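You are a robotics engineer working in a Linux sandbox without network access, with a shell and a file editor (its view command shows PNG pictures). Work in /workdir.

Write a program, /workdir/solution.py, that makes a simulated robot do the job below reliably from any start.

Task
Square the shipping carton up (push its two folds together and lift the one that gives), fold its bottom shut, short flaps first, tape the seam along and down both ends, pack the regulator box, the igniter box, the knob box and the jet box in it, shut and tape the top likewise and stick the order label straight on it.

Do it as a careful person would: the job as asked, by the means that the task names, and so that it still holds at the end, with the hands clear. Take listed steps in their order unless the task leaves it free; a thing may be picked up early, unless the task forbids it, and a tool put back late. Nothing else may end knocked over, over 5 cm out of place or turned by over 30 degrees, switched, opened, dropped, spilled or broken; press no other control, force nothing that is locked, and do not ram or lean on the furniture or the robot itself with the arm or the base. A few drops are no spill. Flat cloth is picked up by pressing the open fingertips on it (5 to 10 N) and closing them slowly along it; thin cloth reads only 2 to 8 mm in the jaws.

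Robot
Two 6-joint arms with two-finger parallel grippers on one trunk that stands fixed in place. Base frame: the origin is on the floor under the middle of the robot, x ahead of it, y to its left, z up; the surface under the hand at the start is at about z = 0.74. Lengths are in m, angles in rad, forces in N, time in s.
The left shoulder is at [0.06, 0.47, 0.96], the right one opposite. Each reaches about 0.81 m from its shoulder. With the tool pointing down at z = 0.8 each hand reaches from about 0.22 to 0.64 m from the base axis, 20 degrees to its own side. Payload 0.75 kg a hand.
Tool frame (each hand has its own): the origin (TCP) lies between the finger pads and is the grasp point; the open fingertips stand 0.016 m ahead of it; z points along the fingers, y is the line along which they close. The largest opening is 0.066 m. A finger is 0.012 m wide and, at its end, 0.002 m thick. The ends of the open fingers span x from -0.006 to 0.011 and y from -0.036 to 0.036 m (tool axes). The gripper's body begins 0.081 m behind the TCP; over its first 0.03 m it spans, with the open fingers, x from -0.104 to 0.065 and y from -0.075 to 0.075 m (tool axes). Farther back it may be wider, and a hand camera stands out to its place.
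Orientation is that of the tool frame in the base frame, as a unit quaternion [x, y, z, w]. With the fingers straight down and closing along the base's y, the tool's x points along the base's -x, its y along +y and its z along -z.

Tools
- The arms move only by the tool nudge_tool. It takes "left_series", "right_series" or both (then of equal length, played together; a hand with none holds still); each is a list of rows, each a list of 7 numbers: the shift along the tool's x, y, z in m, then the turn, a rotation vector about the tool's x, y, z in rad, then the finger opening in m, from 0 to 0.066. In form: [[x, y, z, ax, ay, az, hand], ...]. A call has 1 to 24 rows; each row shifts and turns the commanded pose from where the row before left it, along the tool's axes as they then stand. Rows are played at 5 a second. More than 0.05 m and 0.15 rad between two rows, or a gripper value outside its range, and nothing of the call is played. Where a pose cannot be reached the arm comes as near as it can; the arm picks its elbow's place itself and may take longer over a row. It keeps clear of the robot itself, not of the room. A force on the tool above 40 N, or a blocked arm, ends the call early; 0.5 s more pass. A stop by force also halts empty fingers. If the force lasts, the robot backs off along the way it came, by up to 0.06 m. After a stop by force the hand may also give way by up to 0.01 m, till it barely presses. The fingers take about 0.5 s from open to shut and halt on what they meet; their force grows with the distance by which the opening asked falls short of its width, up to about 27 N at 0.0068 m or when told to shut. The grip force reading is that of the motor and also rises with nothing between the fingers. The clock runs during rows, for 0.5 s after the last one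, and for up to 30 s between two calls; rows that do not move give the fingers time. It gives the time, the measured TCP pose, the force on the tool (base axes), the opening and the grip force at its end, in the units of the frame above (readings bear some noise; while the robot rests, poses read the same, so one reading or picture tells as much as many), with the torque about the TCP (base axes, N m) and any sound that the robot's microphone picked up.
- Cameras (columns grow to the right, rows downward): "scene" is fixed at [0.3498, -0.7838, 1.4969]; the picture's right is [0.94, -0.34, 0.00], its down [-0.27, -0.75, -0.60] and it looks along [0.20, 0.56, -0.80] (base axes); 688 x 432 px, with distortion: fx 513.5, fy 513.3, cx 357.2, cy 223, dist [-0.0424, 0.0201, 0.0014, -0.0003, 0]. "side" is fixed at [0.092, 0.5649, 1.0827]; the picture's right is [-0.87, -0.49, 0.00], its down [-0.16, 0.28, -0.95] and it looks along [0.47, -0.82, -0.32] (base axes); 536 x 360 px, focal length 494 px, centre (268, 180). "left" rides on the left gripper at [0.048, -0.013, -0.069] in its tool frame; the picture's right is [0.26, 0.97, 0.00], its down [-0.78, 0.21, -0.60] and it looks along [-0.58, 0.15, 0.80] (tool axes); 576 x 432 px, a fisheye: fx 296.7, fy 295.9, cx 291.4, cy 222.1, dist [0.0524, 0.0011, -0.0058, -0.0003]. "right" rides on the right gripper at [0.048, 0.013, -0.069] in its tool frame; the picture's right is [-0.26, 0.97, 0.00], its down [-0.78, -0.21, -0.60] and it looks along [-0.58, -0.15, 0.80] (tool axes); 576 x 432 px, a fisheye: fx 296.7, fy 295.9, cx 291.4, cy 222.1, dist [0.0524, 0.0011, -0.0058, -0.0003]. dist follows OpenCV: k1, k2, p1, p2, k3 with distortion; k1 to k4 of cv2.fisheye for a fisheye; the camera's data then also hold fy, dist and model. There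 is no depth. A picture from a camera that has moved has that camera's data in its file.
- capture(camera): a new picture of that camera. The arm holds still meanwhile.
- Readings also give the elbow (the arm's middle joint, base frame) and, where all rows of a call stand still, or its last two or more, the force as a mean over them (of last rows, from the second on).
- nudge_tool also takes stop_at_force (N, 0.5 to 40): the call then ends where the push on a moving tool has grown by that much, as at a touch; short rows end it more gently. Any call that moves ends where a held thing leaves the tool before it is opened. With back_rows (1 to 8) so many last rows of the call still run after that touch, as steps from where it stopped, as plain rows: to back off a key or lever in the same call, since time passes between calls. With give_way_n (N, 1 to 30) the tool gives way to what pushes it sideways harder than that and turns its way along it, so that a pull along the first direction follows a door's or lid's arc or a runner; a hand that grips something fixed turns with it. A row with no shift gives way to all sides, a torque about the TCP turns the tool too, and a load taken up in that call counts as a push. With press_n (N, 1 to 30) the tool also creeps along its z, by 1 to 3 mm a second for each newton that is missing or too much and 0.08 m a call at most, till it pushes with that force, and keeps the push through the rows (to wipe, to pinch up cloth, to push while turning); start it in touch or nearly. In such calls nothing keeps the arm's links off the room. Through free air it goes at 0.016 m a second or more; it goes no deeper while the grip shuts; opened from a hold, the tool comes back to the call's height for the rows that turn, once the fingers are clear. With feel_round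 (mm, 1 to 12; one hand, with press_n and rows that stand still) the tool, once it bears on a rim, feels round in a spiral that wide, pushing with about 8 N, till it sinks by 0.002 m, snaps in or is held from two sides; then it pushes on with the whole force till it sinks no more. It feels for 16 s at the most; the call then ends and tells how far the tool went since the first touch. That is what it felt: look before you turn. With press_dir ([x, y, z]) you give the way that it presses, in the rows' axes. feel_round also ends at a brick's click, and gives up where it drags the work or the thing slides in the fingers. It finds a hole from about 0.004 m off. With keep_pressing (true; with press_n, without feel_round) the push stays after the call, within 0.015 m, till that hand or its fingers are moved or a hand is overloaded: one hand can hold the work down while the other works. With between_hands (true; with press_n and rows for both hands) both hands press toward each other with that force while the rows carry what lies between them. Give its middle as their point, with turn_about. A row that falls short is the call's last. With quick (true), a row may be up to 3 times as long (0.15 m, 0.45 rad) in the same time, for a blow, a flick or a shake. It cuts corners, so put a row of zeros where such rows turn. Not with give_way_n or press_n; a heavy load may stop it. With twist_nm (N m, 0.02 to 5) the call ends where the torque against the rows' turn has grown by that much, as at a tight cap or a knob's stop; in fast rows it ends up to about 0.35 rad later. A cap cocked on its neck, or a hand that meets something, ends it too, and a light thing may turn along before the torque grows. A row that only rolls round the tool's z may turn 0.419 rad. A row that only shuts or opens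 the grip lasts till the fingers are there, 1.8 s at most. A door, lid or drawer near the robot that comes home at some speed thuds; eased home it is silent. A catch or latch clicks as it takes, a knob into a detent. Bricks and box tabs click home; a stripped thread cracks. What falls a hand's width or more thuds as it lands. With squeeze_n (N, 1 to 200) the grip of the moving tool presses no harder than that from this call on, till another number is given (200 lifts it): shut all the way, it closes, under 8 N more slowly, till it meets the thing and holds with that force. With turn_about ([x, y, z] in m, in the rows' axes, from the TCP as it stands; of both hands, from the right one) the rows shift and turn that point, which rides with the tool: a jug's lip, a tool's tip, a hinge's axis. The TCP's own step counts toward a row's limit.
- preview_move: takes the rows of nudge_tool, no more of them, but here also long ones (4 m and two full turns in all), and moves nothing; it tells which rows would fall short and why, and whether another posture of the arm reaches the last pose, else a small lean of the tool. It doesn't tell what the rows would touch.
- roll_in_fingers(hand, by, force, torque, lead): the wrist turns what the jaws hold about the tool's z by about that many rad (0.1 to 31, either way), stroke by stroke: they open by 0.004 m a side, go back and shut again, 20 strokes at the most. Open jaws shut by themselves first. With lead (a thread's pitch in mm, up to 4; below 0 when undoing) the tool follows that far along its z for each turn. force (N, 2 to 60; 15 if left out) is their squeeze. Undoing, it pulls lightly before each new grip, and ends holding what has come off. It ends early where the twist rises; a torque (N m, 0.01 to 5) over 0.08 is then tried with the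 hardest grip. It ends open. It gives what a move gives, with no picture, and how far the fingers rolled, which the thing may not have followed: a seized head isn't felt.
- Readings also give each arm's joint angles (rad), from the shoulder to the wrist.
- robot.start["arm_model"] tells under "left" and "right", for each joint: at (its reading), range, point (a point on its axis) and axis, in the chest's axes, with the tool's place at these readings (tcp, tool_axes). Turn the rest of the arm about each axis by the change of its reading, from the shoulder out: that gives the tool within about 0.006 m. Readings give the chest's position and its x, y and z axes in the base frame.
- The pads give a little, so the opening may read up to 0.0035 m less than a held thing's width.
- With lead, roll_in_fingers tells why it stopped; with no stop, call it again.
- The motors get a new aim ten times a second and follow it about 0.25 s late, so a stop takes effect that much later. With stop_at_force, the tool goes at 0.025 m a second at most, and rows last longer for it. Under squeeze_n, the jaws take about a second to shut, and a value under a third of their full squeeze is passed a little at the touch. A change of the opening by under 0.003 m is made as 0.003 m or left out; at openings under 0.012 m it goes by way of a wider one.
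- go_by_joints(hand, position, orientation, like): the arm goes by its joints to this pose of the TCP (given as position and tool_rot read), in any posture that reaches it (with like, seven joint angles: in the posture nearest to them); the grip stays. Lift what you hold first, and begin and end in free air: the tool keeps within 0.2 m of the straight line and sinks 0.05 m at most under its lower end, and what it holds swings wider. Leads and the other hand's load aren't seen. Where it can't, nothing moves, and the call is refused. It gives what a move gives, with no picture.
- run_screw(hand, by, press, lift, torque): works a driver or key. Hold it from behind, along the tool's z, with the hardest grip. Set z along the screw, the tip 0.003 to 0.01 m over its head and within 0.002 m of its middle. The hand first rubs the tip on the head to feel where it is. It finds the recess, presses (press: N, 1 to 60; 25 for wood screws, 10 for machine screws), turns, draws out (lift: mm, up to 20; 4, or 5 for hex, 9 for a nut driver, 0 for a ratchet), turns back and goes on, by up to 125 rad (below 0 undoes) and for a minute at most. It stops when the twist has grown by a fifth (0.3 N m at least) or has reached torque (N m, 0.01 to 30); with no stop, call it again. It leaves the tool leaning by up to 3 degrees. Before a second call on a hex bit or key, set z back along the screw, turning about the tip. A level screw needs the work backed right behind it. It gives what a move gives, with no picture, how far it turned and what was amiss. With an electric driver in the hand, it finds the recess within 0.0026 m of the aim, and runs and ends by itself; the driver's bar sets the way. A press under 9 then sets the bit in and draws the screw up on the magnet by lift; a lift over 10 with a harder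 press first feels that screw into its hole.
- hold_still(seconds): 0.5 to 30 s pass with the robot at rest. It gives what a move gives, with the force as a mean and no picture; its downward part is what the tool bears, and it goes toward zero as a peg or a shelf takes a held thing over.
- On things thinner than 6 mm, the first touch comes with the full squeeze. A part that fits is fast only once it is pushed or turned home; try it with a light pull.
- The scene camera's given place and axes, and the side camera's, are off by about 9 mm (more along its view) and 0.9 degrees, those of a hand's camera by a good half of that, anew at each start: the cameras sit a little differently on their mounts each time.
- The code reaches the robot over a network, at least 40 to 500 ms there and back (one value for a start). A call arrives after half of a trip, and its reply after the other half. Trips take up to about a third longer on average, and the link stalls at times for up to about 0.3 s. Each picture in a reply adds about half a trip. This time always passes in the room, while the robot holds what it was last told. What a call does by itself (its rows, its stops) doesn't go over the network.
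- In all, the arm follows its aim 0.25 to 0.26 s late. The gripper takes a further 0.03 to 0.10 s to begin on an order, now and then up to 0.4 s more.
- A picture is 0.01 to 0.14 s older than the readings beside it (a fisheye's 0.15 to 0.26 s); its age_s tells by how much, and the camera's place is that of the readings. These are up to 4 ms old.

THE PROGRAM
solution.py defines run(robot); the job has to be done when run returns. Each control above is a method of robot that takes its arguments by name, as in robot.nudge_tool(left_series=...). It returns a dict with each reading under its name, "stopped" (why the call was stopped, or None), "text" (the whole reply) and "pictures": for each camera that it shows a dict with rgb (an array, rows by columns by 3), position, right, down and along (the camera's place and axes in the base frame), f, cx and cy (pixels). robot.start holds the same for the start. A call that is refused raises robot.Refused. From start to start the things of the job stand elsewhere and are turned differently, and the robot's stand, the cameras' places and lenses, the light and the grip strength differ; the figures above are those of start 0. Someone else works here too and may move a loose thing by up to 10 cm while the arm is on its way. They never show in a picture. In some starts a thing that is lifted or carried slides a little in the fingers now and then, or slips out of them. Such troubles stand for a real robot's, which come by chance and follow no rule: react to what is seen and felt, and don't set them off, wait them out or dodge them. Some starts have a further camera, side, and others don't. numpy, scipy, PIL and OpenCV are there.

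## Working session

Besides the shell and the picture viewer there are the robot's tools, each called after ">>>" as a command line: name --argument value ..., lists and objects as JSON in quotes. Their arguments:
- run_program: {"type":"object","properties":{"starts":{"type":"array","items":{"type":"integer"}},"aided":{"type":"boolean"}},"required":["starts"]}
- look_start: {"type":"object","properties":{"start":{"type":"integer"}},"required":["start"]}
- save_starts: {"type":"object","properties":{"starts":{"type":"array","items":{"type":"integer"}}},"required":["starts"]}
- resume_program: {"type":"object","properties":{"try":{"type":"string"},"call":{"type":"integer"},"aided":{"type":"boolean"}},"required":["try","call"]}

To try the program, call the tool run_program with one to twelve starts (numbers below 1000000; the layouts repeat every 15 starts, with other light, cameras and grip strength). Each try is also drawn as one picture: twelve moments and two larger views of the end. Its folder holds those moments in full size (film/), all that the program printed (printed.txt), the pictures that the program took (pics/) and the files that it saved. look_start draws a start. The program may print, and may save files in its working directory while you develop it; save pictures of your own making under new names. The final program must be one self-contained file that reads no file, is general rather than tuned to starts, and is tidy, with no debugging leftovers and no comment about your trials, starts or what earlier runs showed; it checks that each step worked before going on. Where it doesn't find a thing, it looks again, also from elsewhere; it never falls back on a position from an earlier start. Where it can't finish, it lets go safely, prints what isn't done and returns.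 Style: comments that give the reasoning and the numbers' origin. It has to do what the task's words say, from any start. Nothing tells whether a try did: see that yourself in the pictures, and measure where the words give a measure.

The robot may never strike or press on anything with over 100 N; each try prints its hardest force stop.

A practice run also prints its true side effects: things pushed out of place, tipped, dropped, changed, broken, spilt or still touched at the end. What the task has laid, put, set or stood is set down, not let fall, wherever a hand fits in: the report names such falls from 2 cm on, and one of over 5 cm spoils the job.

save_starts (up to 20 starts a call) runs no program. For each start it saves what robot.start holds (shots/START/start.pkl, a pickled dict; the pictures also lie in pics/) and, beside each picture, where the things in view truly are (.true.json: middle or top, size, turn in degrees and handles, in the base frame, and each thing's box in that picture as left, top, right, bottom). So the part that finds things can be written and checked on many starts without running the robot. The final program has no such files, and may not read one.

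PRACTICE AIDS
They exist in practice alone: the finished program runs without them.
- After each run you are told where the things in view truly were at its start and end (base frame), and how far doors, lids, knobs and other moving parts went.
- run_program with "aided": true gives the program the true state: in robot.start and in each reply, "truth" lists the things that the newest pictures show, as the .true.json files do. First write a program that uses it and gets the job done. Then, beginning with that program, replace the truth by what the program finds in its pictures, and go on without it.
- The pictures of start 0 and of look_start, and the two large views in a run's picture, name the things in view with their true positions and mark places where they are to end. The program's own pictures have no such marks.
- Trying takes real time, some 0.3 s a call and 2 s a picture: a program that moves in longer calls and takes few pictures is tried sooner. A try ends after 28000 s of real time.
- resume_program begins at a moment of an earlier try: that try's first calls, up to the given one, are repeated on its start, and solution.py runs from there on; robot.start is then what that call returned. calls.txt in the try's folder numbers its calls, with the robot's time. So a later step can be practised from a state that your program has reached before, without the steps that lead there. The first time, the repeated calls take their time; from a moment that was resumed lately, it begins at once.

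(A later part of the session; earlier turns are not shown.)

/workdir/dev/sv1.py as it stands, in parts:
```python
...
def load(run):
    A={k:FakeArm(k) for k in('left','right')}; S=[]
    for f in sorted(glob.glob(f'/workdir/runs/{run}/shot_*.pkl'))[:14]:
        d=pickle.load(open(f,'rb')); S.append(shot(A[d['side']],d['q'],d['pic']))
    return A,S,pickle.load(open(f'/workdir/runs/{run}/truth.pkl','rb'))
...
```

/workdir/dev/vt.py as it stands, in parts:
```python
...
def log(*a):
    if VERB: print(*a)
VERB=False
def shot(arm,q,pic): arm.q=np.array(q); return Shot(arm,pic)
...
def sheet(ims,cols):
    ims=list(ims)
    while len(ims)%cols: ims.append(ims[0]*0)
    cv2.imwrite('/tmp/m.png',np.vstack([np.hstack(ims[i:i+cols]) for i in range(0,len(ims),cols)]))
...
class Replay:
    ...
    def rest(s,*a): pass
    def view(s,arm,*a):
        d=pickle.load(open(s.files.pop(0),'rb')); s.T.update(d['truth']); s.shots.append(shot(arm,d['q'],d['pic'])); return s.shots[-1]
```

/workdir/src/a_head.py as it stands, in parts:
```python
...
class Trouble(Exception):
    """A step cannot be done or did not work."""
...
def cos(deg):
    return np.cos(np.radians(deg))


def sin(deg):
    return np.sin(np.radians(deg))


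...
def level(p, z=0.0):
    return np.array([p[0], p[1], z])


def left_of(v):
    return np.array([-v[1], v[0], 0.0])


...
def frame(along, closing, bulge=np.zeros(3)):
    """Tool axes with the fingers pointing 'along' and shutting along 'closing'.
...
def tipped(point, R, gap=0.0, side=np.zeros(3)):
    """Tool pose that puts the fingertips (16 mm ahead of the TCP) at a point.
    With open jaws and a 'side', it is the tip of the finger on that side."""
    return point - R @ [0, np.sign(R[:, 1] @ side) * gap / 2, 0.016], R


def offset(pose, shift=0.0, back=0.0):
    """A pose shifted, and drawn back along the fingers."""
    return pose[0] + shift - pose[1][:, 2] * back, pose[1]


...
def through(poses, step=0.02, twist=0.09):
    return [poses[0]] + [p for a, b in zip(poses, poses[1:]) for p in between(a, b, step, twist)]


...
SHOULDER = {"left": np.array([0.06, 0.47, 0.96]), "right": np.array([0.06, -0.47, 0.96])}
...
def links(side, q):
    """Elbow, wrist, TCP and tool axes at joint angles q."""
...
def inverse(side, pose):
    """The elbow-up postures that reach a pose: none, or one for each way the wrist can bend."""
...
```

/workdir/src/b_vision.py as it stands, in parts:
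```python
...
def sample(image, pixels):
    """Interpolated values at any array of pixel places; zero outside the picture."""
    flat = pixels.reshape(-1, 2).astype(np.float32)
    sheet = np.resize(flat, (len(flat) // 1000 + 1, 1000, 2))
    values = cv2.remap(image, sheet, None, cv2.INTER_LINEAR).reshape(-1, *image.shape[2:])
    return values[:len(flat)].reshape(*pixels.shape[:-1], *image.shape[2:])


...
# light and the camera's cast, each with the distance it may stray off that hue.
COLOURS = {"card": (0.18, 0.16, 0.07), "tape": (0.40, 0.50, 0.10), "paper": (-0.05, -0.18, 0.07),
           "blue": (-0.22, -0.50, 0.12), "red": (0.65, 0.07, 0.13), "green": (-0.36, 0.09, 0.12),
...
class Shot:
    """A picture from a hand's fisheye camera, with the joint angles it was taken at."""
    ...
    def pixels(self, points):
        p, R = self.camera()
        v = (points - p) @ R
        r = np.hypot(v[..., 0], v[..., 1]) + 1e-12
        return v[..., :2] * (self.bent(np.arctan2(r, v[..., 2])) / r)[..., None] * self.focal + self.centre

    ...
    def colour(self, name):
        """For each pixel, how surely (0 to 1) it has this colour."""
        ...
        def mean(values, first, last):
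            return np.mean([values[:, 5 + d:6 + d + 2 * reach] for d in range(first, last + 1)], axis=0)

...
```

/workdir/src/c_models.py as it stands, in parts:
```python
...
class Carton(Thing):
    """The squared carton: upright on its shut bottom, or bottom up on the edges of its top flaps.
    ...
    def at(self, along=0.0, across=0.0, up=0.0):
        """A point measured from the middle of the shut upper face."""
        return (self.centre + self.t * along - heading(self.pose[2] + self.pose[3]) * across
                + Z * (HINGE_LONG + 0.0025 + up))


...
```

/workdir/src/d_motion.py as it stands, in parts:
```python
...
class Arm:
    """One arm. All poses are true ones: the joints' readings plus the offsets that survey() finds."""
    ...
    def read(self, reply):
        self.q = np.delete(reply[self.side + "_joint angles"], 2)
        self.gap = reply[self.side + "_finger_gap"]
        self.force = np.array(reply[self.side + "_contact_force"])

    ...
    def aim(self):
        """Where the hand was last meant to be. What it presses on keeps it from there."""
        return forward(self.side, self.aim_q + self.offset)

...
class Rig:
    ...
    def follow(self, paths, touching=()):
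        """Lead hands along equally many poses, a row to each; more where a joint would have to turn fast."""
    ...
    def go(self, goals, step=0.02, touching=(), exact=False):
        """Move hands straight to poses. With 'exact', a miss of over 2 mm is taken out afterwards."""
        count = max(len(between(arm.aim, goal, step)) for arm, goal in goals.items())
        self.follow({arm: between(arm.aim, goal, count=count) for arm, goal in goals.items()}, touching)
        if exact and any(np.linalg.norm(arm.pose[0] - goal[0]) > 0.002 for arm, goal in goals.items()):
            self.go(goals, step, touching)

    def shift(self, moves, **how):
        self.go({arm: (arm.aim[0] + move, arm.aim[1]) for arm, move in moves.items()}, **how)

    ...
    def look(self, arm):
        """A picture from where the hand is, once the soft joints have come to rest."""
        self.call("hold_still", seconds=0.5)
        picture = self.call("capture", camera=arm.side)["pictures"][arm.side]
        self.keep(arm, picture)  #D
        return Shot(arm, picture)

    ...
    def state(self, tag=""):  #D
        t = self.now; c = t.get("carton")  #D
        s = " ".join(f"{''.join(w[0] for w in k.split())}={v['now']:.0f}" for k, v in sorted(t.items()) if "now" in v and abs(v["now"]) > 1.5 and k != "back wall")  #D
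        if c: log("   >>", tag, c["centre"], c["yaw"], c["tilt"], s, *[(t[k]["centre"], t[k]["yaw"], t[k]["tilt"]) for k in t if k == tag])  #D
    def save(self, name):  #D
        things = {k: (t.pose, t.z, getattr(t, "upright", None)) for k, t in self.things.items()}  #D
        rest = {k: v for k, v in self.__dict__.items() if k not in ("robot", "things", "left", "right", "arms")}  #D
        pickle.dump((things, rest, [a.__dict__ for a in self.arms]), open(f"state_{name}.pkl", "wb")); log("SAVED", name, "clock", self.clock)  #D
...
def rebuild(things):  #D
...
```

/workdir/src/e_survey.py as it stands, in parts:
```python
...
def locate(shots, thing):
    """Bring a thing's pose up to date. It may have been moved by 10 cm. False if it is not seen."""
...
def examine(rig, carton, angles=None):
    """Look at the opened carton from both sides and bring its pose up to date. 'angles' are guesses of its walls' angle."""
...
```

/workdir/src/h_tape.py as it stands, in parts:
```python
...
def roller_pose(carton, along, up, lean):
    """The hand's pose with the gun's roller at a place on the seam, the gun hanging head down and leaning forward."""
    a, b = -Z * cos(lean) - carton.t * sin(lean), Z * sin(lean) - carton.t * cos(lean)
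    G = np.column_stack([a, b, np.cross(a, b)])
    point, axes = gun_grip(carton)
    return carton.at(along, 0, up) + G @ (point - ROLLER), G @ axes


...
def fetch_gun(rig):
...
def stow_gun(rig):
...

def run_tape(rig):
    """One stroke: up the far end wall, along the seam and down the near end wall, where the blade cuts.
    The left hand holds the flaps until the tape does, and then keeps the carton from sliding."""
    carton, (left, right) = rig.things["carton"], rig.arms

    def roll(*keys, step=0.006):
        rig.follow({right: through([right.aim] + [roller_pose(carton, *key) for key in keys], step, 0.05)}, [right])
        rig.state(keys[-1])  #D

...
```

```bash
cd /workdir; RUN=081_start8 dev/lg | tail -32; RUN=081_start3 dev/lg | tail -22; for s in 0 3 8 13; do RUN=081_start$s dev/lg SAVED | tr '\n' ';'; echo; done
```

```text
347 r [0.463 -0.078 0.95] miss [4 2 15] [2 -1 -1] F [8 0 16] g 39.5
 >> 98 [0.375, -0.093, 0.876] -38.0 90 bbf=90 btf=3 fbf=90 lbf=95 lw=88 rbf=96 rw=88
349 l [0.414 -0.012 0.949] miss [4 -1 11] [-1 -1 0] F [-5 8 6] g 65.7
350 l [0.415 -0.017 0.946] miss [4 -2 14] [-1 -2 0] F [-4 8 7] g 66.1
352 r [0.486 -0.118 1.03] miss [1 1 0] [0 0 0] F [-10 -5 -3] g 39.9
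353 l [0.413 -0.02 0.945] miss [1 -7 19] [-2 -2 0] F [-2 -2 15] g 66.1
 >> [0.374, -0.094, 0.876] -38.0 90 bbf=90 fbf=90 lbf=95 lw=88 rbf=96 rw=88
SAVED 6 081_start8 call 174
STEP 7 tape_seam
travel right [0.2 0.5 0.9 0.8 2 -0.3] [0 0 0] 0.052
357 r [0.451 -0.246 1.108] miss [0 -1 -1] [0 1 0] F [9 2 3] g 65.7
shot 28 right [0.23 0.49 0.89 0.76 2 -0.26]
 locate carton [0.65 97] [0.432 -0.026 141.54 88.353 89.955 89.957 90.931 88.168] moved [7.18 3.256 0.96]
travel right [-0.3 0.5 1 0.1 1.7 -0.1] [0 0 0] 0.139
362 r [0.534 -0.588 1.015] miss [1 1 -2] [1 0 0] F [1 -1 2] g 65.7
shot 29 right [-0.29 0.53 0.96 0.11 1.73 -0.11]
 locate tape gun [0.93 88] [0.616 -0.594 18.241] moved [1.718 -0.397 0.101]
travel right [-0.4 0.5 1.5 0.5 0.8 2.1] [0 0 0] 0.044
368 r [0.583 -0.621 0.886] miss [0 1 2] [0 0 0] F [8 -2 -1] g 49.8
shot 30 right [-0.4 0.52 1.51 0.46 0.8 2.12]
 locate tape gun [0.88 131] [0.616 -0.596 18.443] moved [-0.214 -2.059 0.202]
371 r [0.583 -0.624 0.814] miss [0 0 -1] [0 0 0] F [2 0 3] g 49.8
373 r [0.585 -0.625 0.767] miss [2 -2 2] [0 0 0] F [-5 2 2] g 49.8
374 r [0.581 -0.622 0.763] miss [-2 2 -2] [0 0 0] F [6 -3 -4] g 49.8
jaws [('r', 22.0)]
382 r [0.428 -0.519 0.906] miss [-2 1 -6] [0 1 0] F [6 -1 -7] g 21.7
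394 r [0.427 -0.519 0.989] miss [-3 1 -4] [0 1 0] F [-4 4 -4] g 21.7
SAVED gun 081_start8 call 192
399 r [0.677 -0.214 1.033] miss [-1 2 -5] [-2 0 1] F [-12 -1 -6] g 21.7
400 r [0.656 -0.198 0.963] miss [1 0 -53] [-2 4 0] F [-7 -1 -4] g 21.7 stopped in row 3 (right hand): the arm was blocked; the commanded pose is now the measured
stopped in row 3 (right hand): the arm was blocked; the commanded pose is now the measured one [array([0.2 , 0.77, 1.07, 1.18, 0.95, -0.96])]
TROUBLE stopped in row 3 (right hand): the arm was blocked; the commanded pose is now the measured one
219 r [0.489 -0.427 0.82] miss [0 3 2] [1 0 0] F [2 0 3] g 0.0
220 l [0.382 -0.018 0.783] miss [-1 1 1] [0 0 0] F [1 -2 2] g 65.9
220 r [0.49 -0.432 0.77] miss [0 -2 -2] [0 0 0] F [2 1 2] g 0.0
221 l [0.382 -0.02 0.781] miss [-1 -1 -1] [0 0 0] F [-4 5 3] g 65.9
221 r [0.487 -0.428 0.771] miss [-2 2 -1] [0 0 0] F [6 0 -4] g 0.0
222 l [0.383 -0.02 0.77] miss [0 -1 3] [0 0 0] F [-6 6 6] g 65.9
222 r [0.491 -0.431 0.759] miss [2 -1 1] [0 0 0] F [-7 0 2] g 0.0
224 l [0.389 -0.034 0.77] miss [2 0 3] [0 0 0] F [-6 9 4] g 65.9
224 r [0.487 -0.417 0.757] miss [1 -1 0] [0 0 0] F [7 0 -5] g 0.0
226 r [0.486 -0.414 0.758] miss [7 -24 1] [-1 -1 -1] F [10 -16 -5] g 0.0
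slack -0.0012562309737245776
232 r [0.485 -0.407 0.822] miss [6 -19 1] [-2 -1 -1] F [1 -10 -3] g 0.0
 >> 24 [0.441, -0.122, 0.761] -76.0 9 lw=2 rw=2
233 l [0.388 -0.027 0.769] miss [3 1 3] [0 0 0] F [3 -1 -1] g 55.4
234 l [0.389 -0.02 0.768] miss [5 1 4] [0 0 0] F [5 0 0] g 44.8
236 l [0.388 -0.014 0.764] miss [5 2 3] [0 0 0] F [4 0 0] g 33.0
237 l [0.387 -0.009 0.761] miss [6 2 4] [0 0 0] F [2 1 -3] g 22.4
238 l [0.386 -0.004 0.756] miss [6 2 4] [0 0 1] F [0 3 6] g 11.5
240 l [0.385 -0.001 0.754] miss [6 0 7] [0 0 1] F [-1 4 10] g 3.8
245 r [0.484 -0.38 0.914] miss [30 -88 1] [-4 -2 -6] F [3 -1 2] g 0.0 stopped in row 22 (right hand): the arm was blocked (hand on something outside); the comma
stopped in row 22 (right hand): the arm was blocked (hand on something outside); the commanded pose is now the measured one [array([0.18, 0.31, 1.64, 0.07, 1.13, 0.05])]
TROUBLE stopped in row 22 (right hand): the arm was blocked (hand on something outside); the commanded pose is now the measured one
SAVED 0 081_start0 call 47;
SAVED 0 081_start3 call 47;SAVED 1 081_start3 call 97;
SAVED 0 081_start8 call 47;SAVED 1 081_start8 call 78;SAVED 2 081_start8 call 102;SAVED 3 081_start8 call 123;SAVED 4 081_start8 call 137;SAVED 5 081_start8 call 164;SAVED 6 081_start8 call 174;SAVED gun 081_start8 call 192;
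SAVED 0 081_start13 call 47;SAVED 1 081_start13 call 79;SAVED 2 081_start13 call 118;SAVED 3 081_start13 call 138;SAVED 4 081_start13 call 152;SAVED 5 081_start13 call 178;SAVED 6 081_start13 call 189;SAVED gun 081_start13 call 207;SAVED 7 081_start13 call 247;SAVED 8 081_start13 call 266;SAVED 9 081_start13 call 281;SAVED 10 081_start13 call 294;
```

```bash
cd /workdir; tail -4 runs/081_start8/calls.txt | cut -c1-900; ls runs/081_start8/film; cat dev/vt.py | head -30
```

```text
191 392.8 s nudge_tool
192 394.0 s nudge_tool
193 398.8 s nudge_tool
194 400.3 s nudge_tool
00_0s.png
01_27s.png
02_44s.png
03_69s.png
04_87s.png
05_115s.png
06_139s.png
07_174s.png
08_213s.png
09_272s.png
10_323s.png
11_400s.png
"""offline helpers"""
import sys,json,os,glob
for f in sorted(glob.glob('/workdir/src/[a-y]_*.py')): exec(compile(open(f).read(),f,'exec'))
def log(*a):
    if VERB: print(*a)
VERB=False
def shot(arm,q,pic): arm.q=np.array(q); return Shot(arm,pic)
def draw(s,things,sc=0.48):
    im=np.clip(s.rgb[...,::-1],0,255).astype(np.uint8).copy()
    for t in things:
        i,px,nr=s.outline(t)
        if len(i)<8: continue
        off,cl=s.edges(t,px,nr,3)
        for a,g in zip(px,(cl>0.2)&(np.abs(off)<2)): cv2.circle(im,tuple(a.round().astype(int)),1,(0,255,0) if g else (255,0,255),-1)
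    return cv2.resize(im,None,fx=sc,fy=sc,interpolation=cv2.INTER_AREA)
def sheet(ims,cols):
    ims=list(ims)
    while len(ims)%cols: ims.append(ims[0]*0)
    cv2.imwrite('/tmp/m.png',np.vstack([np.hstack(ims[i:i+cols]) for i in range(0,len(ims),cols)]))
def true_pose(T,t):
    k={'label':'order label','tape gun':'red tape gun'}.get(t.name,t.name); v=T[k]; yaw=v['yaw']+(90 if 'box' in k or 'label' in k else 0)
    return np.array([*v['centre'][:2],yaw])
def err(T,t):
    e=t.pose[:3]-true_pose(T,t); e[2]=wrap(e[2],90 if t.name=='knob box' else 180); return (e*[1000,1000,1]).round(1)
class Replay:
    """gives a run's stored shots in turn"""
    def __init__(s,run):
        s.files=sorted(glob.glob(f'/workdir/runs/{run}/shot_*.pkl')); s.things={}; s.left,s.right=s.arms=Arm('left'),Arm('right'); s.T={}; s.shots=[]
    def rest(s,*a): pass
    def view(s,arm,*a):
```

View /workdir/runs/081_start8/film.png

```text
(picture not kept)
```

```bash
cd /workdir; cat > /tmp/t.py <<'E'
exec(open('/workdir/dev/vt.py').read())
keys=[(-0.19,-0.03,-30),(-0.16,-0.052,-30),(-0.16,-0.045,-24),(-0.145,-0.047,-24),(-0.104,-0.043,-24),(-0.104,-0.008,-24),(-0.112,0.03,-14),(-0.05,-0.007,3),(0.11,-0.014,48),(0.141,-0.01,52),(0.112,-0.04,52),(0.16,-0.046,8),(0.24,-0.046,8)]
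for up in (False,True):
  for place,course in (((0.432,-0.026),141.5),((0.39,-0.035),142),((0.41,-0.025),142),((0.41,-0.025),135),((0.41,-0.045),138)):
    c=Carton(up,place,course); out=[]
    for k in keys:
        p=roller_pose(c,*k); q=[q for q in inverse('right',p) if q[4]>-0.3] or inverse('right',p)
        e,w,t,R=links('right',q[0]); S=SHOULDER['right']
        out.append('%d/%d/%d'%(np.linalg.norm(w-S)*1000,np.linalg.norm(level(t-S))*1000,np.degrees(q[0][1])))
    print(up,place,course,' '.join(out))
E
python3 /tmp/t.py; RUN=081_start13 dev/lg | sed -n '/SAVED gun/,/SAVED 7/p' | head -40
```

```text
False (0.432, -0.026) 141.5 573/667/44 549/653/39 540/646/34 531/640/33 510/624/27 522/624/26 532/617/21 478/589/11 518/618/29 541/633/35 516/622/33 477/598/16 507/621/22
False (0.39, -0.035) 142 536/627/33 510/613/30 502/607/26 493/601/24 472/585/20 486/585/18 497/579/13 447/554/4 506/595/26 531/612/33 504/600/31 457/572/12 492/599/19
False (0.41, -0.025) 142 556/650/39 531/636/35 523/629/31 514/623/29 493/607/24 506/607/22 516/601/17 465/575/8 515/611/28 539/627/35 514/615/33 470/589/15 503/614/22
False (0.41, -0.025) 135 511/616/28 488/605/26 483/599/22 475/595/21 459/583/17 472/583/15 489/579/11 456/566/6 554/635/38 582/655/47 555/641/42 495/606/20 537/639/29
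False (0.41, -0.045) 138 528/623/32 503/610/29 496/604/25 487/598/23 467/584/19 481/584/17 494/578/12 448/556/5 518/606/29 544/623/36 518/611/33 467/581/14 504/610/22
True (0.432, -0.026) 141.5 578/667/51 555/653/47 543/646/42 533/640/40 511/624/35 519/624/32 520/617/25 465/589/16 523/618/38 548/633/44 527/622/43 469/598/22 501/621/28
True (0.39, -0.035) 142 539/627/41 516/613/39 503/607/34 494/601/32 472/585/28 481/585/25 483/579/18 431/554/10 510/595/35 538/612/42 515/600/41 448/572/18 485/599/25
True (0.41, -0.025) 142 560/650/46 537/636/43 525/629/38 516/623/36 494/607/31 502/607/29 504/601/22 451/575/14 520/611/37 547/627/44 524/615/42 462/589/21 496/614/27
True (0.41, -0.025) 135 514/616/36 493/605/34 483/599/30 475/595/29 458/583/25 467/583/22 474/579/16 442/566/12 560/635/46 591/655/57 567/641/52 488/606/26 531/639/35
True (0.41, -0.045) 138 531/623/39 508/610/37 497/604/32 488/598/31 467/584/27 476/584/24 479/578/17 433/556/10 523/606/38 552/623/45 529/611/43 458/581/20 497/610/27
SAVED gun 081_start13 call 207
478 r [0.645 -0.22 1.031] miss [-3 1 -7] [-2 0 1] F [-12 -2 -5] g 21.9
479 r [0.628 -0.204 1.012] miss [3 0 -4] [0 0 0] F [13 2 -5] g 21.9
481 r [0.624 -0.202 1.018] miss [0 1 1] [0 0 0] F [12 2 -5] g 21.9
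482 l [0.38 -0.028 0.945] miss [3 -4 31] [-3 -2 0] F [-5 6 18] g 65.3
 heard: rip
486 r [0.572 -0.172 1.038] miss [5 -10 1] [-1 -2 0] F [14 0 -5] g 23.4
 >> (-0.104, -0.043, -24) [0.347, -0.117, 0.876] -37.0 90 bbf=90 fbf=90 lbf=91 lw=88 rbf=90 rw=88
 gun roller [-135 10 -56] believed [-121 -4 -47] lean -16 twist [0 6 5] F [14 0 -5]
 heard: rip
488 r [0.569 -0.171 1.07] miss [2 -9 -2] [-2 -2 0] F [3 -2 -9] g 23.7
 >> (-0.104, -0.008, -24) [0.346, -0.117, 0.876] -37.0 90 bbf=90 fbf=90 lbf=91 lw=88 rbf=90 rw=88
 gun roller [-133 9 -26] believed [-118 -6 -15] lean -16 twist [1 6 6] F [3 -2 -9]
491 r [0.548 -0.151 1.125] miss [-2 -1 -2] [0 0 0] F [1 0 -7] g 21.9
 >> (-0.112, 0.03, -14) [0.346, -0.117, 0.876] -37.0 90 bbf=90 fbf=90 lbf=91 lw=88 rbf=90 rw=88
 gun roller [-109 11 27] believed [-111 -4 28] lean -15 twist [0 6 -1] F [1 0 -7]
 heard: rip
494 r [0.53 -0.141 1.119] miss [-5 -3 21] [2 -1 -1] F [7 2 5] g 21.9
 >> (-0.11, -0.006, -8) [0.346, -0.118, 0.876] -37.0 90 bbf=90 fbf=90 lbf=91 lw=88 rbf=90 rw=88
 gun roller [-102 13 14] believed [-106 3 16] lean -10 twist [0 5 -1] F [7 2 5]
498 r [0.453 -0.085 1.127] miss [-6 -3 23] [2 -2 0] F [6 3 6] g 21.9
 >> (-0.05, -0.007, 3) [0.346, -0.118, 0.876] -37.0 90 bbf=90 fbf=90 lbf=91 lw=88 rbf=90 rw=88
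 gun roller [-45 17 14] believed [-49 4 16] lean 2 twist [0 5 -1] F [6 3 6]
500 l [0.377 -0.022 0.979] miss [0 2 1] [0 0 0] F [0 0 -4] g 65.6
503 l [0.435 0.02 0.961] miss [0 2 1] [0 0 1] F [-8 4 0] g 0.0
504 l [0.437 0.02 0.961] miss [2 1 1] [0 0 0] F [-8 6 -1] g 0.0
507 l [0.439 0.009 0.944] miss [4 -9 30] [-3 -1 1] F [5 -3 20] g 0.0
 heard: snap
 heard: rip
520 r [0.215 0.092 1.063] miss [-4 -1 1] [-1 -2 0] F [2 -9 -2] g 24.3
 >> (0.11, -0.014, 48) [0.347, -0.117, 0.876] -37.0 90 bbf=90 fbf=90 lbf=91 lw=88 rbf=90 rw=88
 gun roller [90 9 9] believed [106 -2 -8] lean 58 twist [-2 4 8] F [2 -9 -2]
522 l [0.409 -0.028 0.943] miss [5 -8 31] [-3 -2 1] F [-3 4 16] g 0.0
525 r [0.181 0.116 1.055] miss [-4 -1 -2] [-1 -2 0] F [2 -8 -3] g 24.2
 >> (0.141, -0.01, 52) [0.347, -0.117, 0.876] -37.0 90 bbf=90 fbf=90 lbf=91 lw=88 rbf=90 rw=88
 gun roller [123 6 10] believed [138 -2 -7] lean 62 twist [-2 3 8] F [2 -8 -3]
528 r [0.204 0.099 1.059] miss [-5 0 -2] [-1 -2 0] F [-1 10 -3] g 23.8
 >> (0.112, -0.006, 52) [0.347, -0.117, 0.876] -37.0 90 bbf=90 fbf=90 lbf=91 lw=88 rbf=90 rw=88
 gun roller [99 9 10] believed [111 -1 -4] lean 60 twist [-3 4 7] F [-1 10 -3]
 heard: rip, rip
```

```bash
cd /workdir; RUN=081_start13 dev/lg | sed -n '/SAVED gun/,/SAVED 7/p' | tail -n +41 | cut -c1-150; cat > dev/ss.py <<'E'
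"""ss.py RUN scale cols n n n : montage of stored shots"""
import sys,glob,pickle,cv2,numpy as np
d=glob.glob('/workdir/runs/'+sys.argv[1]+'*')[0]; sc=float(sys.argv[2]); cols=int(sys.argv[3]); fs=sorted(glob.glob(d+'/shot_*.pkl'))
ims=[cv2.resize(pickle.load(open(fs[int(n)] if int(n)<0 else d+'/shot_%03d.pkl'%int(n),'rb'))['pic']['rgb'][...,::-1].astype(np.uint8),None,fx=sc,fy=sc,interpolation=cv2.INTER_AREA) for n in sys.argv[4:]]
while len(ims)%cols: ims.append(ims[0]*0)
cv2.imwrite('/tmp/m.png',np.vstack([np.hstack(ims[i:i+cols]) for i in range(0,len(ims),cols)]))
E
```

```text
531 r [0.205 0.101 1.039] miss [-4 1 12] [-2 -5 1] F [-1 2 8] g 25.0
 >> (0.112, -0.04, 52) [0.347, -0.117, 0.876] -37.0 90 bbf=90 fbf=90 lbf=91 lw=88 rbf=90 rw=88
 gun roller [85 11 9] believed [103 5 -16] lean 68 twist [-3 3 10] F [-1 2 8]
 heard: rip
536 r [0.263 0.05 1.116] miss [-13 -2 49] [2 -7 3] F [-5 4 18] g 28.3
 >> (0.16, -0.046, 8) [0.347, -0.117, 0.876] -37.0 90 bbf=90 fbf=90 lbf=91 lw=88 rbf=92 rw=88
 gun roller [107 2 10] believed [157 9 3] lean 28 twist [-8 -2 16] F [-5 4 18]
 heard: rip, snap
540 r [0.205 0.097 1.06] miss [-6 -1 -7] [-1 -1 0] F [-1 -8 -6] g 22.7
 >> (0.24, -0.046, 8) [0.347, -0.117, 0.876] -37.0 90 bbf=90 fbf=90 lbf=91 lw=88 rbf=94 rw=88
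 gun roller [260 -3 -60] believed [241 -4 -53] lean 4 twist [1 3 -5] F [-1 -8 -6]
542 l [0.436 0.019 1.011] miss [2 -1 -1] [0 0 0] F [0 -1 -4] g 0.0
travel left [-0.1 -0.5 1.7 0 1.3 0] [0 0 0] 0.039
547 l [0.363 0.515 1.189] miss [1 5 -7] [-1 0 0] F [5 -1 3] g 0.0
549 r [0.171 0.059 1.178] miss [-11 1 -9] [-1 -1 0] F [2 0 -9] g 22.7
556 r [0.434 -0.53 1.168] miss [4 -10 -10] [3 1 0] F [-5 5 -8] g 22.7
570 r [0.435 -0.515 0.906] miss [5 5 -6] [1 0 0] F [0 0 5] g 21.9
577 r [0.433 -0.615 0.763] miss [-3 7 -2] [1 1 1] F [1 0 0] g 21.9
jaws [('r', 49.9)]
582 r [0.412 -0.615 0.887] miss [-1 2 -3] [1 1 0] F [0 2 -6] g 49.9
travel left [0.7 0 1.5 0.4 1.3 -0.3] [0 0 0] 0.111
585 l [0.329 0.135 1.077] miss [-1 -4 -6] [1 0 0] F [-5 5 -4] g 65.4
shot 33 left [0.74 0.04 1.51 0.39 1.28 -0.33]
travel right [0.5 -0.1 1.7 0.4 1.4 -0.4] [0 0 0] 0.053
595 r [0.33 -0.222 1.076] miss [-1 1 -5] [-1 0 0] F [0 0 -4] g 65.9
shot 34 right [0.54 -0.11 1.7 0.34 1.38 -0.42]
 locate carton [0.78 236] [0.395 -0.043 143.481 87.982 90.132 90.066 92.008 89.062] moved [-0.101 -1.557 -0.337]
 >> truth [0.347, -0.117, 0.876] -37.0 90 bbf=90 fbf=90 ftf=2 lbf=91 lw=88 rbf=92 rw=88
SAVED 7 081_start13 call 247
```

```bash
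cd /workdir; python3 dev/ss.py 081_start13 0.8 2 33 34 35 36; RUN=081_start13 dev/lg | grep -n "shot 3[5-8]"
```

```text
419:shot 35 left [0.85 0.24 1.41 0.36 1.14 -0.32]
422:shot 36 right [0.23 -0.13 1.94 0.49 1.37 -0.62]
438:shot 37 left [0.72 0.01 1.73 0.45 1.1 -0.42]
441:shot 38 right [0.55 -0.1 1.87 0.38 1.21 -0.51]
```

View /tmp/m.png

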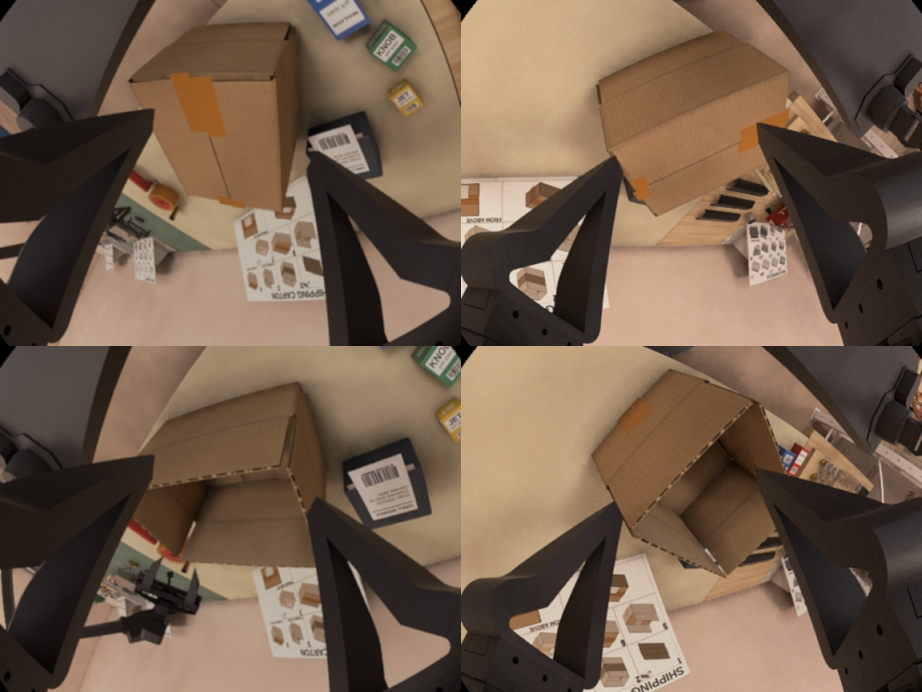

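```bash
cd /workdir; for r in 073 080; do echo == $r; RUN=$r dev/lg 'gun roller|heard|SAVED' 130| head -34; done
```

```text
== 073
SAVED gun 073_start3 call 210
 gun roller [-133 4 -62] believed [-126 -1 -59] lean -12 twist [0 4 4] F [12 -1 -5]
 heard: rip
 gun roller [-133 3 -21] believed [-123 -4 -16] lean -11 twist [0 4 5] F [5 -3 -10]
 heard: rip, rip
 heard: rip
 gun roller [-64 9 14] believed [-70 4 12] lean 0 twist [0 3 -1] F [6 3 3]
 heard: rip, rip, rip, rip
 heard: rip, rip
 heard: rip, rip
 gun roller [97 5 10] believed [103 3 1] lean 56 twist [0 0 4] F [1 -10 0]
 heard: rip
 gun roller [148 0 -13] believed [144 0 -14] lean 53 twist [0 -1 0] F [1 -11 -5]
 gun roller [135 -2 -19] believed [128 -2 -16] lean 50 twist [0 -1 -1] F [-3 15 -6]
 heard: rip, rip
 gun roller [137 1 -60] believed [126 -1 -56] lean 48 twist [0 0 -2] F [-4 5 -1]
 gun roller [189 -3 -58] believed [176 -5 -58] lean 6 twist [1 -1 -2] F [-4 11 -3]
 heard: snap
 gun roller [249 3 -63] believed [239 0 -62] lean 7 twist [0 -1 -2] F [0 -9 -4]
SAVED 7 073_start3 call 248
== 080
 gun roller [-150 0 -59] believed [-148 -2 -61] lean -23 twist [0 0 1] F [10 2 -7]
 gun roller [-134 1 -53] believed [-134 -1 -56] lean -22 twist [0 0 1] F [10 1 -7]
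 heard: rip
 gun roller [-133 0 -53] believed [-127 -1 -51] lean -18 twist [0 0 3] F [12 -3 -6]
 heard: snap, rip
 gun roller [-134 -1 -51] believed [-125 -4 -50] lean -17 twist [0 0 4] F [3 -3 -8]
 gun roller [-134 1 -46] believed [-125 -4 -44] lean -17 twist [0 0 4] F [4 -2 -9]
 gun roller [-134 1 -41] believed [-125 -3 -39] lean -17 twist [0 0 4] F [3 -3 -9]
 heard: rip
 gun roller [-133 0 -34] believed [-125 -3 -32] lean -17 twist [0 0 3] F [4 -4 -9]
 gun roller [-133 0 -29] believed [-126 -4 -27] lean -17 twist [0 0 3] F [4 -4 -9]
 gun roller [-135 -2 -24] believed [-125 -4 -21] lean -16 twist [0 0 4] F [5 -3 -9]
 heard: rip
 gun roller [-132 -1 -18] believed [-126 -4 -16] lean -17 twist [0 0 3] F [3 -4 -9]
 gun roller [-194 1 -7] believed [-191 -1 -6] lean -21 twist [0 0 2] F [-8 -2 -5]
 gun roller [-150 3 -37] believed [-147 0 -36] lean -22 twist [0 0 2] F [9 3 -6]
 heard: snap, rip
 gun roller [-134 4 -38] believed [-128 0 -37] lean -18 twist [0 0 3] F [13 -2 -6]
 gun roller [-133 1 -34] believed [-127 -3 -31] lean -17 twist [0 1 3] F [4 -3 -9]
 gun roller [-134 0 -26] believed [-127 -4 -24] lean -17 twist [0 0 3] F [4 -4 -9]
 heard: rip
 gun roller [-133 -1 -18] believed [-127 -4 -15] lean -17 twist [0 0 3] F [4 -3 -10]
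 gun roller [-196 0 -7] believed [-192 -2 -7] lean -22 twist [0 0 2] F [-9 -1 -4]
 heard: snap
 gun roller [-151 4 -48] believed [-147 0 -46] lean -21 twist [0 0 3] F [9 2 -6]
 heard: rip
 gun roller [-133 4 -48] believed [-128 0 -47] lean -18 twist [0 0 3] F [11 -3 -7]
 gun roller [-134 1 -45] believed [-125 -3 -41] lean -17 twist [0 0 4] F [4 -3 -9]
 heard: rip
 gun roller [-134 1 -38] believed [-125 -3 -34] lean -17 twist [0 0 4] F [4 -3 -8]
 gun roller [-133 0 -27] believed [-125 -4 -24] lean -17 twist [0 0 4] F [3 -3 -9]
 gun roller [-134 -1 -19] believed [-125 -4 -16] lean -17 twist [0 1 4] F [5 -3 -9]
 heard: rip
 gun roller [-195 0 -8] believed [-192 -2 -6] lean -21 twist [0 0 2] F [-9 -1 -5]
```

```bash
cd /workdir; cat > dev/x1.py <<'E'
def exp(rig):
    carton,(left,right)=rig.things['carton'],rig.arms
    rig.look(right)
    for k in ((-0.125,0.03,-14),(-0.09,0.03,0)):
        rig.go({right: roller_pose(carton,*k)},exact=True)
        rig.look(right); rig.look(left); rig.state(k)
STEPS=[exp]
E
dev/cfg "('081','gun',0)" 99 dev/gs.py dev/x1.py
```

```text
(no output)
```

>>> resume_program --try "081_start13" --call 207 --aided true

```text
start 13: the program ran to its end; ended at 493 s after 15 calls; force stops 1, the hardest at 45 N; side effects: spares back bottom is still touched; spares front bottom is still touched; sp gun is still touched; picture: runs/082_start13/film.png
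truly, at the start (base frame, m): shipping carton middle [0.497, -0.247, 0.742], turned -107.0 degrees; regulator box middle [0.402, -0.04, 0.759], turned -92.0 degrees; shipping carton inside top [0.454, -0.234, 0.828], turned -107.0 degrees; igniter box middle [0.379, 0.078, 0.755], turned 89.0 degrees; knob box middle [0.462, 0.196, 0.759], turned 114.0 degrees; jet box middle [0.562, 0.179, 0.753], turned 103.0 degrees; order label middle [0.575, 0.039, 0.815], turned -98.0 degrees; shipping carton back bottom flap middle [0.359, -0.383, 0.752], turned to 0.0 degrees (shut 90.0, open 0.0); shipping carton front bottom flap middle [0.407, -0.22, 0.742], turned to 0.0 degrees (shut 90.0, open 0.0); shipping carton back wall middle [0.449, -0.41, 0.752], turned to 178.0 degrees (shut 90.0, open 0.0); shipping carton left bottom flap middle [0.421, -0.188, 0.749], turned to 0.0 degrees (shut 90.0, open 0.0); shipping carton right bottom flap middle [0.353, -0.418, 0.745], turned to -0.0 degrees (shut 90.0, open 0.0); shipping carton left wall middle [0.507, -0.213, 0.749], turned to 2.0 degrees (shut 90.0, open 0.0); shipping carton right wall middle [0.439, -0.444, 0.745], turned to 2.0 degrees (shut 90.0, open 0.0); label feeder middle [0.6, 0.036, 0.777], turned -98.0 degrees; rack post middle [0.489, 0.343, 0.806], turned -90.0 degrees
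truly, at the end (base frame, m): shipping carton middle [0.347, -0.114, 0.876], turned -37.0 degrees; regulator box middle [0.366, 0.161, 0.759], turned -91.0 degrees; shipping carton inside top [0.399, -0.044, 0.921], turned -37.0 degrees; igniter box middle [0.338, 0.235, 0.755], turned 89.0 degrees; knob box middle [0.462, 0.196, 0.759], turned 114.0 degrees; jet box middle [0.562, 0.179, 0.753], turned 103.0 degrees; order label middle [0.575, 0.039, 0.815], turned -98.0 degrees; shipping carton back bottom flap middle [0.428, -0.011, 0.932], turned to 84.1 degrees (shut 90.0, open 0.0); shipping carton front bottom flap middle [0.373, -0.079, 0.931], turned to 84.5 degrees (shut 90.0, open 0.0); shipping carton left bottom flap middle [0.337, 0.001, 0.922], turned to 91.1 degrees (shut 90.0, open 0.0); red tape gun middle [0.514, -0.135, 1.099], turned 58.0 degrees; shipping carton right bottom flap middle [0.463, -0.092, 0.924], turned to 89.5 degrees (shut 90.0, open 0.0); shipping carton back wall middle [0.454, 0.023, 0.876], turned to 91.1 degrees (shut 90.0, open 0.0); shipping carton left wall middle [0.303, 0.028, 0.876], turned to 88.9 degrees (shut 90.0, open 0.0); shipping carton right wall middle [0.498, -0.119, 0.876], turned to 88.9 degrees (shut 90.0, open 0.0); shipping carton back top flap middle [0.453, 0.023, 0.783], turned to 0.7 degrees (shut 90.0, open 0.0)
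truly, parts that move: shipping carton back bottom flap turns from 90 (shut) to 0 (open) degrees: 0 at the start, -5 to 90.3 on the way, 84.1 at the end; shipping carton front bottom flap turns from 90 (shut) to 0 (open) degrees: 0 at the start, -2.6 to 90.3 on the way, 84.5 at the end; shipping carton back wall turns from 90 (shut) to 0 (open) degrees: 178 at the start, 45 to 178 on the way, 91.1 at the end; shipping carton left bottom flap turns from 90 (shut) to 0 (open) degrees: 0 at the start, 0 to 161.5 on the way, 91.1 at the end; shipping carton right bottom flap turns from 90 (shut) to 0 (open) degrees: -0 at the start, -0 to 156.3 on the way, 89.5 at the end; shipping carton left wall turns from 90 (shut) to 0 (open) degrees: 2 at the start, 2 to 135 on the way, 88.9 at the end; shipping carton right wall turns from 90 (shut) to 0 (open) degrees: 2 at the start, 2 to 135 on the way, 88.9 at the end; shipping carton back top flap turns from 90 (shut) to 0 (open) degrees: 0 at the start, 0 to 2.9 on the way, 0.7 at the end
```

```bash
cd /workdir; dev/lg '.' 150 | tail -14; python3 dev/ss.py 082 0.8 2 -4 -3 -2 -1
```

```text
shot 33 right [-0.62 0.08 2.1 1.07 1.31 -2.09]
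482 r [0.558 -0.156 1.118] miss [-3 1 -9] [-2 0 0] F [-9 -5 -7] g 21.9
483 r [0.561 -0.156 1.125] miss [0 2 0] [0 0 0] F [-9 -3 -6] g 21.9
shot 34 right [0.38 0.3 1.31 0.86 0.81 -0.84]
shot 35 left [1.05 0.46 1.42 -0.29 0.63 0.6]
 >> (-0.125, 0.03, -14) [0.347, -0.114, 0.876] -37.0 90 bbf=84 fbf=85 lbf=91 lw=88 rbf=90 rw=88
 gun roller [-125 11 29] believed [-125 2 30] lean -15 twist [0 5 -1] F [-8 -2 -6]
488 r [0.5 -0.108 1.134] miss [2 4 -6] [0 1 0] F [9 4 -2] g 21.9
489 r [0.498 -0.112 1.14] miss [0 -1 0] [0 0 0] F [8 6 -2] g 21.9
shot 36 right [0.58 0.13 1.49 0.56 0.56 -0.73]
shot 37 left [1.05 0.46 1.42 -0.29 0.63 0.61]
 >> (-0.09, 0.03, 0) [0.347, -0.114, 0.876] -37.0 90 bbf=84 fbf=84 lbf=91 lw=89 rbf=90 rw=89
 gun roller [-91 8 30] believed [-91 0 30] lean -1 twist [0 5 -1] F [6 5 -3]
SAVED 0 082_start13 call 221
```

View /tmp/m.png

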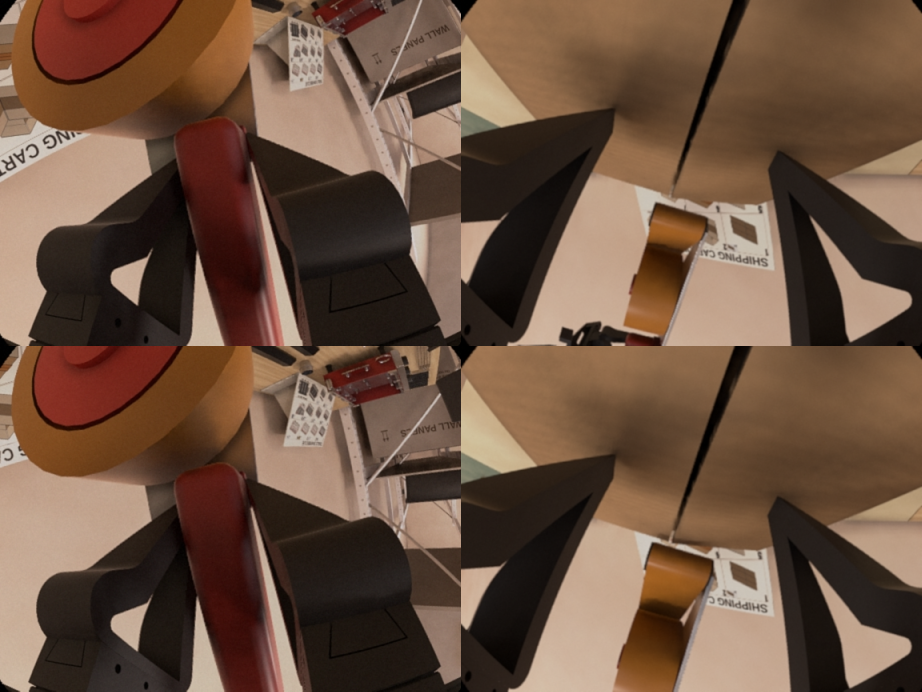

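```bash
cd /workdir; cat >> dev/vt.py <<'E'
def load(run,n):
    d=glob.glob('/workdir/runs/'+run+'*')[0]; fs=sorted(glob.glob(d+'/shot_*.pkl'))
    D=pickle.load(open(fs[n] if n<0 else d+'/shot_%03d.pkl'%n,'rb')); a=Arm(D['side']); a.offset,a.mount_error,a.table_tone,a.q=D['offset'],D['mount'],D['tone'],D['q']
    return Shot(a,D['pic']),rebuild(D['things']),D['truth']
E
cat > /tmp/t.py <<'E'
exec(open('/workdir/dev/vt.py').read())
ims=[]
for n,al in ((-3,-0.125),(-1,-0.09)):
    s,th,T=load('082',n); c=th['carton']
    P=np.array([[c.at(al,a,u) for a in np.arange(-0.06,0.0601,0.0005)] for u in np.arange(0.08,-0.02,-0.0005)])
    px=s.pixels(P); im=sample(s.rgb,px); ims.append(im[...,::-1].astype(np.uint8))
    ims.append(np.repeat((sample(s.colour('tape'),px)*255).astype(np.uint8)[...,None],3,-1))
    for a,u in ((0.01,0.025),(0.01,0.04),(0.01,0.07),(0.0,-0.01),(-0.05,0.05)): print(a,u,sample(s.tone,s.pixels(c.at(al,a,u)[None])))
    P=np.array([[c.at(u,a,0) for a in np.arange(-0.06,0.0601,0.0005)] for u in np.arange(-0.13,-0.03,0.0005)])[:len(im)]
    ims.append(sample(s.rgb,s.pixels(P))[...,::-1].astype(np.uint8))
sheet(ims,3)
for run,n in (('081_start13',33),('081_start13',34),('073',-1),('073',-2)):
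    s,th,T=load(run,n); c=th['carton']
    print(run,n,'tape',sample(s.tone,s.pixels(c.at(0.08,0.005,0)[None])),'card',sample(s.tone,s.pixels(c.at(0.05,0.055,0)[None])), 'walls',sample(s.tone,s.pixels(np.array([c.at(0.1235,0,-0.02),c.at(0.1235,0.05,-0.02),c.at(0.05,-0.089,-0.04)]))).round(2).tolist())
E
python3 /tmp/t.py
```

```text
0.01 0.025 [[ 0.38   0.719 -0.69 ]]
0.01 0.04 [[ 0.356  0.708 -0.226]]
0.01 0.07 [[ 0.552  1.134 -1.258]]
0.0 -0.01 [[ 0.163  0.117 -0.625]]
-0.05 0.05 [[ 0.03  -0.077 -0.011]]
0.01 0.025 [[ 0.397  0.787 -0.792]]
0.01 0.04 [[ 0.368  0.729 -0.24 ]]
0.01 0.07 [[ 0.477  0.852 -1.58 ]]
0.0 -0.01 [[ 0.156  0.107 -0.464]]
-0.05 0.05 [[ 0.025 -0.083 -0.009]]
081_start13 33 tape [[ 0.342  0.619 -0.015]] card [[ 0.145  0.115 -0.079]] walls [[0.10999999940395355, 0.07999999821186066, -0.38999998569488525], [0.10999999940395355, 0.09000000357627869, -0.36000001430511475], [0.14000000059604645, 0.11999999731779099, -0.07999999821186066]]
081_start13 34 tape [[ 0.075 -0.013 -1.176]] card [[ 0.151  0.12  -0.204]] walls [[0.3199999928474426, 0.44999998807907104, -0.20999999344348907], [0.07999999821186066, -0.10000000149011612, -1.5099999904632568], [0.1599999964237213, 0.12999999523162842, -0.5600000023841858]]
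073 -1 tape [[ 0.388  0.614 -0.033]] card [[ 0.207  0.139 -0.087]] walls [[0.12999999523162842, -0.009999999776482582, -1.1799999475479126], [0.1899999976158142, 0.07999999821186066, -0.9700000286102295], [0.23000000417232513, 0.17000000178813934, -0.3499999940395355]]
073 -2 tape [[0.333 0.619 0.001]] card [[ 0.179  0.173 -0.031]] walls [[0.4300000071525574, 0.7799999713897705, -0.1899999976158142], [0.2199999988079071, 0.15000000596046448, -0.20999999344348907], [0.1899999976158142, 0.17000000178813934, -0.029999999329447746]]
```

View /tmp/m.png

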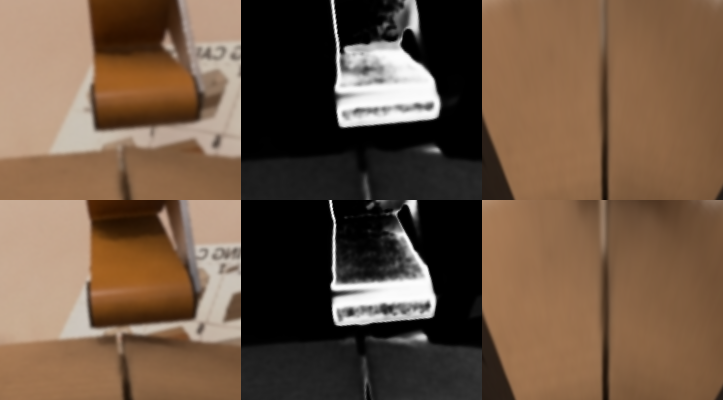

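```bash
cd /workdir; python3 - <<'E'
import re
p='src/b_vision.py'; s=open(p).read()
s=s.replace('"tape": (0.40, 0.50, 0.10)','"tape": (0.37, 0.70, 0.13)'); open(p,'w').write(s)
p='src/h_tape.py'; s=open(p).read()
a=s.index('def run_tape'); 
s=s[:a]+'''def roller_miss(shot, carton, along, up):
    """How far the roller is from the place over the seam that it was sent to, in a picture taken along the seam.
    The gun turns and slides a little in the fingers, and its tape takes only within 13 mm of the seam."""
    steps = np.arange(-60, 61)[:, None, None] * 0.001
    upright = carton.at(along + 0.008, 0, up) + steps * carton.v + steps.swapaxes(0, 1) * Z
    # The tape round the roller is 48 mm wide, with other colours beside it and below.
    band = np.pad(np.ones((49, 19), np.float32), ((6, 6), (6, 0)))
    match = cv2.matchTemplate(sample(shot.colour("tape"), shot.pixels(upright)), band, cv2.TM_CCOEFF_NORMED)
    i, j = np.unravel_index(match.argmax(), match.shape)
    if match.max() < 0.5:
        raise Trouble("the gun's roller is not over the seam")
    # The seam is the one dark line on the top.
    top = carton.at(-0.08) + steps[35:86] * carton.v + steps[35:86].swapaxes(0, 1) * carton.t
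    bright = sample(shot.tone, shot.pixels(top))[..., 2].mean(1)
    dip = (bright[:-10] + bright[10:]) / 2 - bright[5:-5]
    seam = (dip.argmax() - 20) * (dip.max() > 0.1)
    log("   roller", i - 30, j - 42, "seam", seam, match.max().round(2), dip.max().round(2))  #D
    return (carton.v * (i - 30 - seam) + Z * (j - 42)) * 0.001


def run_tape(rig):
    """One stroke: up the far end wall, along the seam and down the near end wall, where the blade cuts.
    The left hand holds the flaps until the tape does, and then keeps the carton from sliding."""
    carton, (left, right), miss = rig.things["carton"], rig.arms, np.zeros(3)

    def roll(*keys, step=0.006):
        rig.follow({right: through([right.aim] + [offset(roller_pose(carton, *key), -miss) for key in keys], step, 0.05)}, [right])
        rig.state(keys[-1])  #D

    def steady(across, up):
        away = carton.t * cos(63) + carton.v * sin(63)
        return tipped(carton.at(0, across, up), frame(-Z - away, left_of(away), Z))

    above = roller_pose(carton, -0.11, 0.045, -14)
    rig.shift({left: -Z * 0.012}, touching=[left])
    rig.go({right: (level(right.aim[0], above[0][2]), right.aim[1])})
    rig.go({right: above}, exact=True)
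    miss = roller_miss(rig.look(left), carton, -0.11, 0.045)
    roll((-0.152, 0.03, -22), step=0.012)
    rig.go({right: offset(roller_pose(carton, -0.15, -0.047, -24), -miss)}, 0.012, exact=True)
    # The roller (12 mm in radius) is aimed 32 mm into the end walls and about 20 mm into the top.
    roll((-0.104, -0.043, -24))
    roll((-0.104, -0.008, -24))
    roll((-0.108, 0.01, -22), (-0.112, 0.03, -14))
    roll((-0.11, -0.006, -8))
    roll((-0.05, -0.007, 3))
    rig.shift({left: Z * 0.065})
    left.grip = 0
    rig.go({left: steady(0.062, 0.02)}, exact=True)
    rig.go({left: steady(0.062, -0.026)}, 0.006, [left])
    roll((0.02, -0.008, 12))
    roll((0.1, -0.008, 28))
    rig.go({left: steady(0.012, -0.028)}, 0.01, [left])
    # Pressed on the top, the roller trails by up to 20 mm; so it is sent well past the near edge and comes back.
    roll((0.135, -0.006, 42))
    roll((0.158, -0.008, 52))
    roll((0.112, -0.008, 52), step=0.004)
    roll((0.112, -0.04, 52))
    roll((0.14, -0.046, 45), (0.15, -0.046, 20), (0.16, -0.046, 8))
    roll((0.24, -0.046, 8))
    rig.shift({left: Z * 0.1 + carton.v * 0.05})


def tape_seam(rig):
    locate([rig.view(rig.right, rig.things["carton"].at(-0.24, -0.1, 0.24), rig.things["carton"].centre)], rig.things["carton"])
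    fetch_gun(rig)
    rig.save("gun")  #D
    run_tape(rig)
    rig.rest(rig.left)
    stow_gun(rig)
    examine(rig, rig.things["carton"])


'''
open(p,'w').write(s)
E
cat > dev/x1.py <<'E'
def exp(rig):
    carton,(left,right)=rig.things['carton'],rig.arms
    run_tape(rig); rig.rest(left); stow_gun(rig)
    rig.view(left, carton.at(0.26,0,0.12), carton.at(0.06))
    rig.view(right, carton.at(-0.24,-0.06,0.14), carton.at(-0.06))
STEPS=[exp]
E
cat > /tmp/t.py <<'E'
exec(open('/workdir/dev/vt.py').read()); VERB=True
for n,al in ((-3,-0.125),(-1,-0.09)):
    s,th,T=load('082',n); print(roller_miss(s,th['carton'],al,0.03))
E
python3 /tmp/t.py; dev/cfg "('081','gun',0)" 99 dev/gs.py dev/x1.py
```

```text
   roller 12 2 seam 1 0.89 0.64
[0.006 0.009 0.002]
   roller 10 3 seam 2 0.87 0.58
[0.005 0.006 0.003]
```

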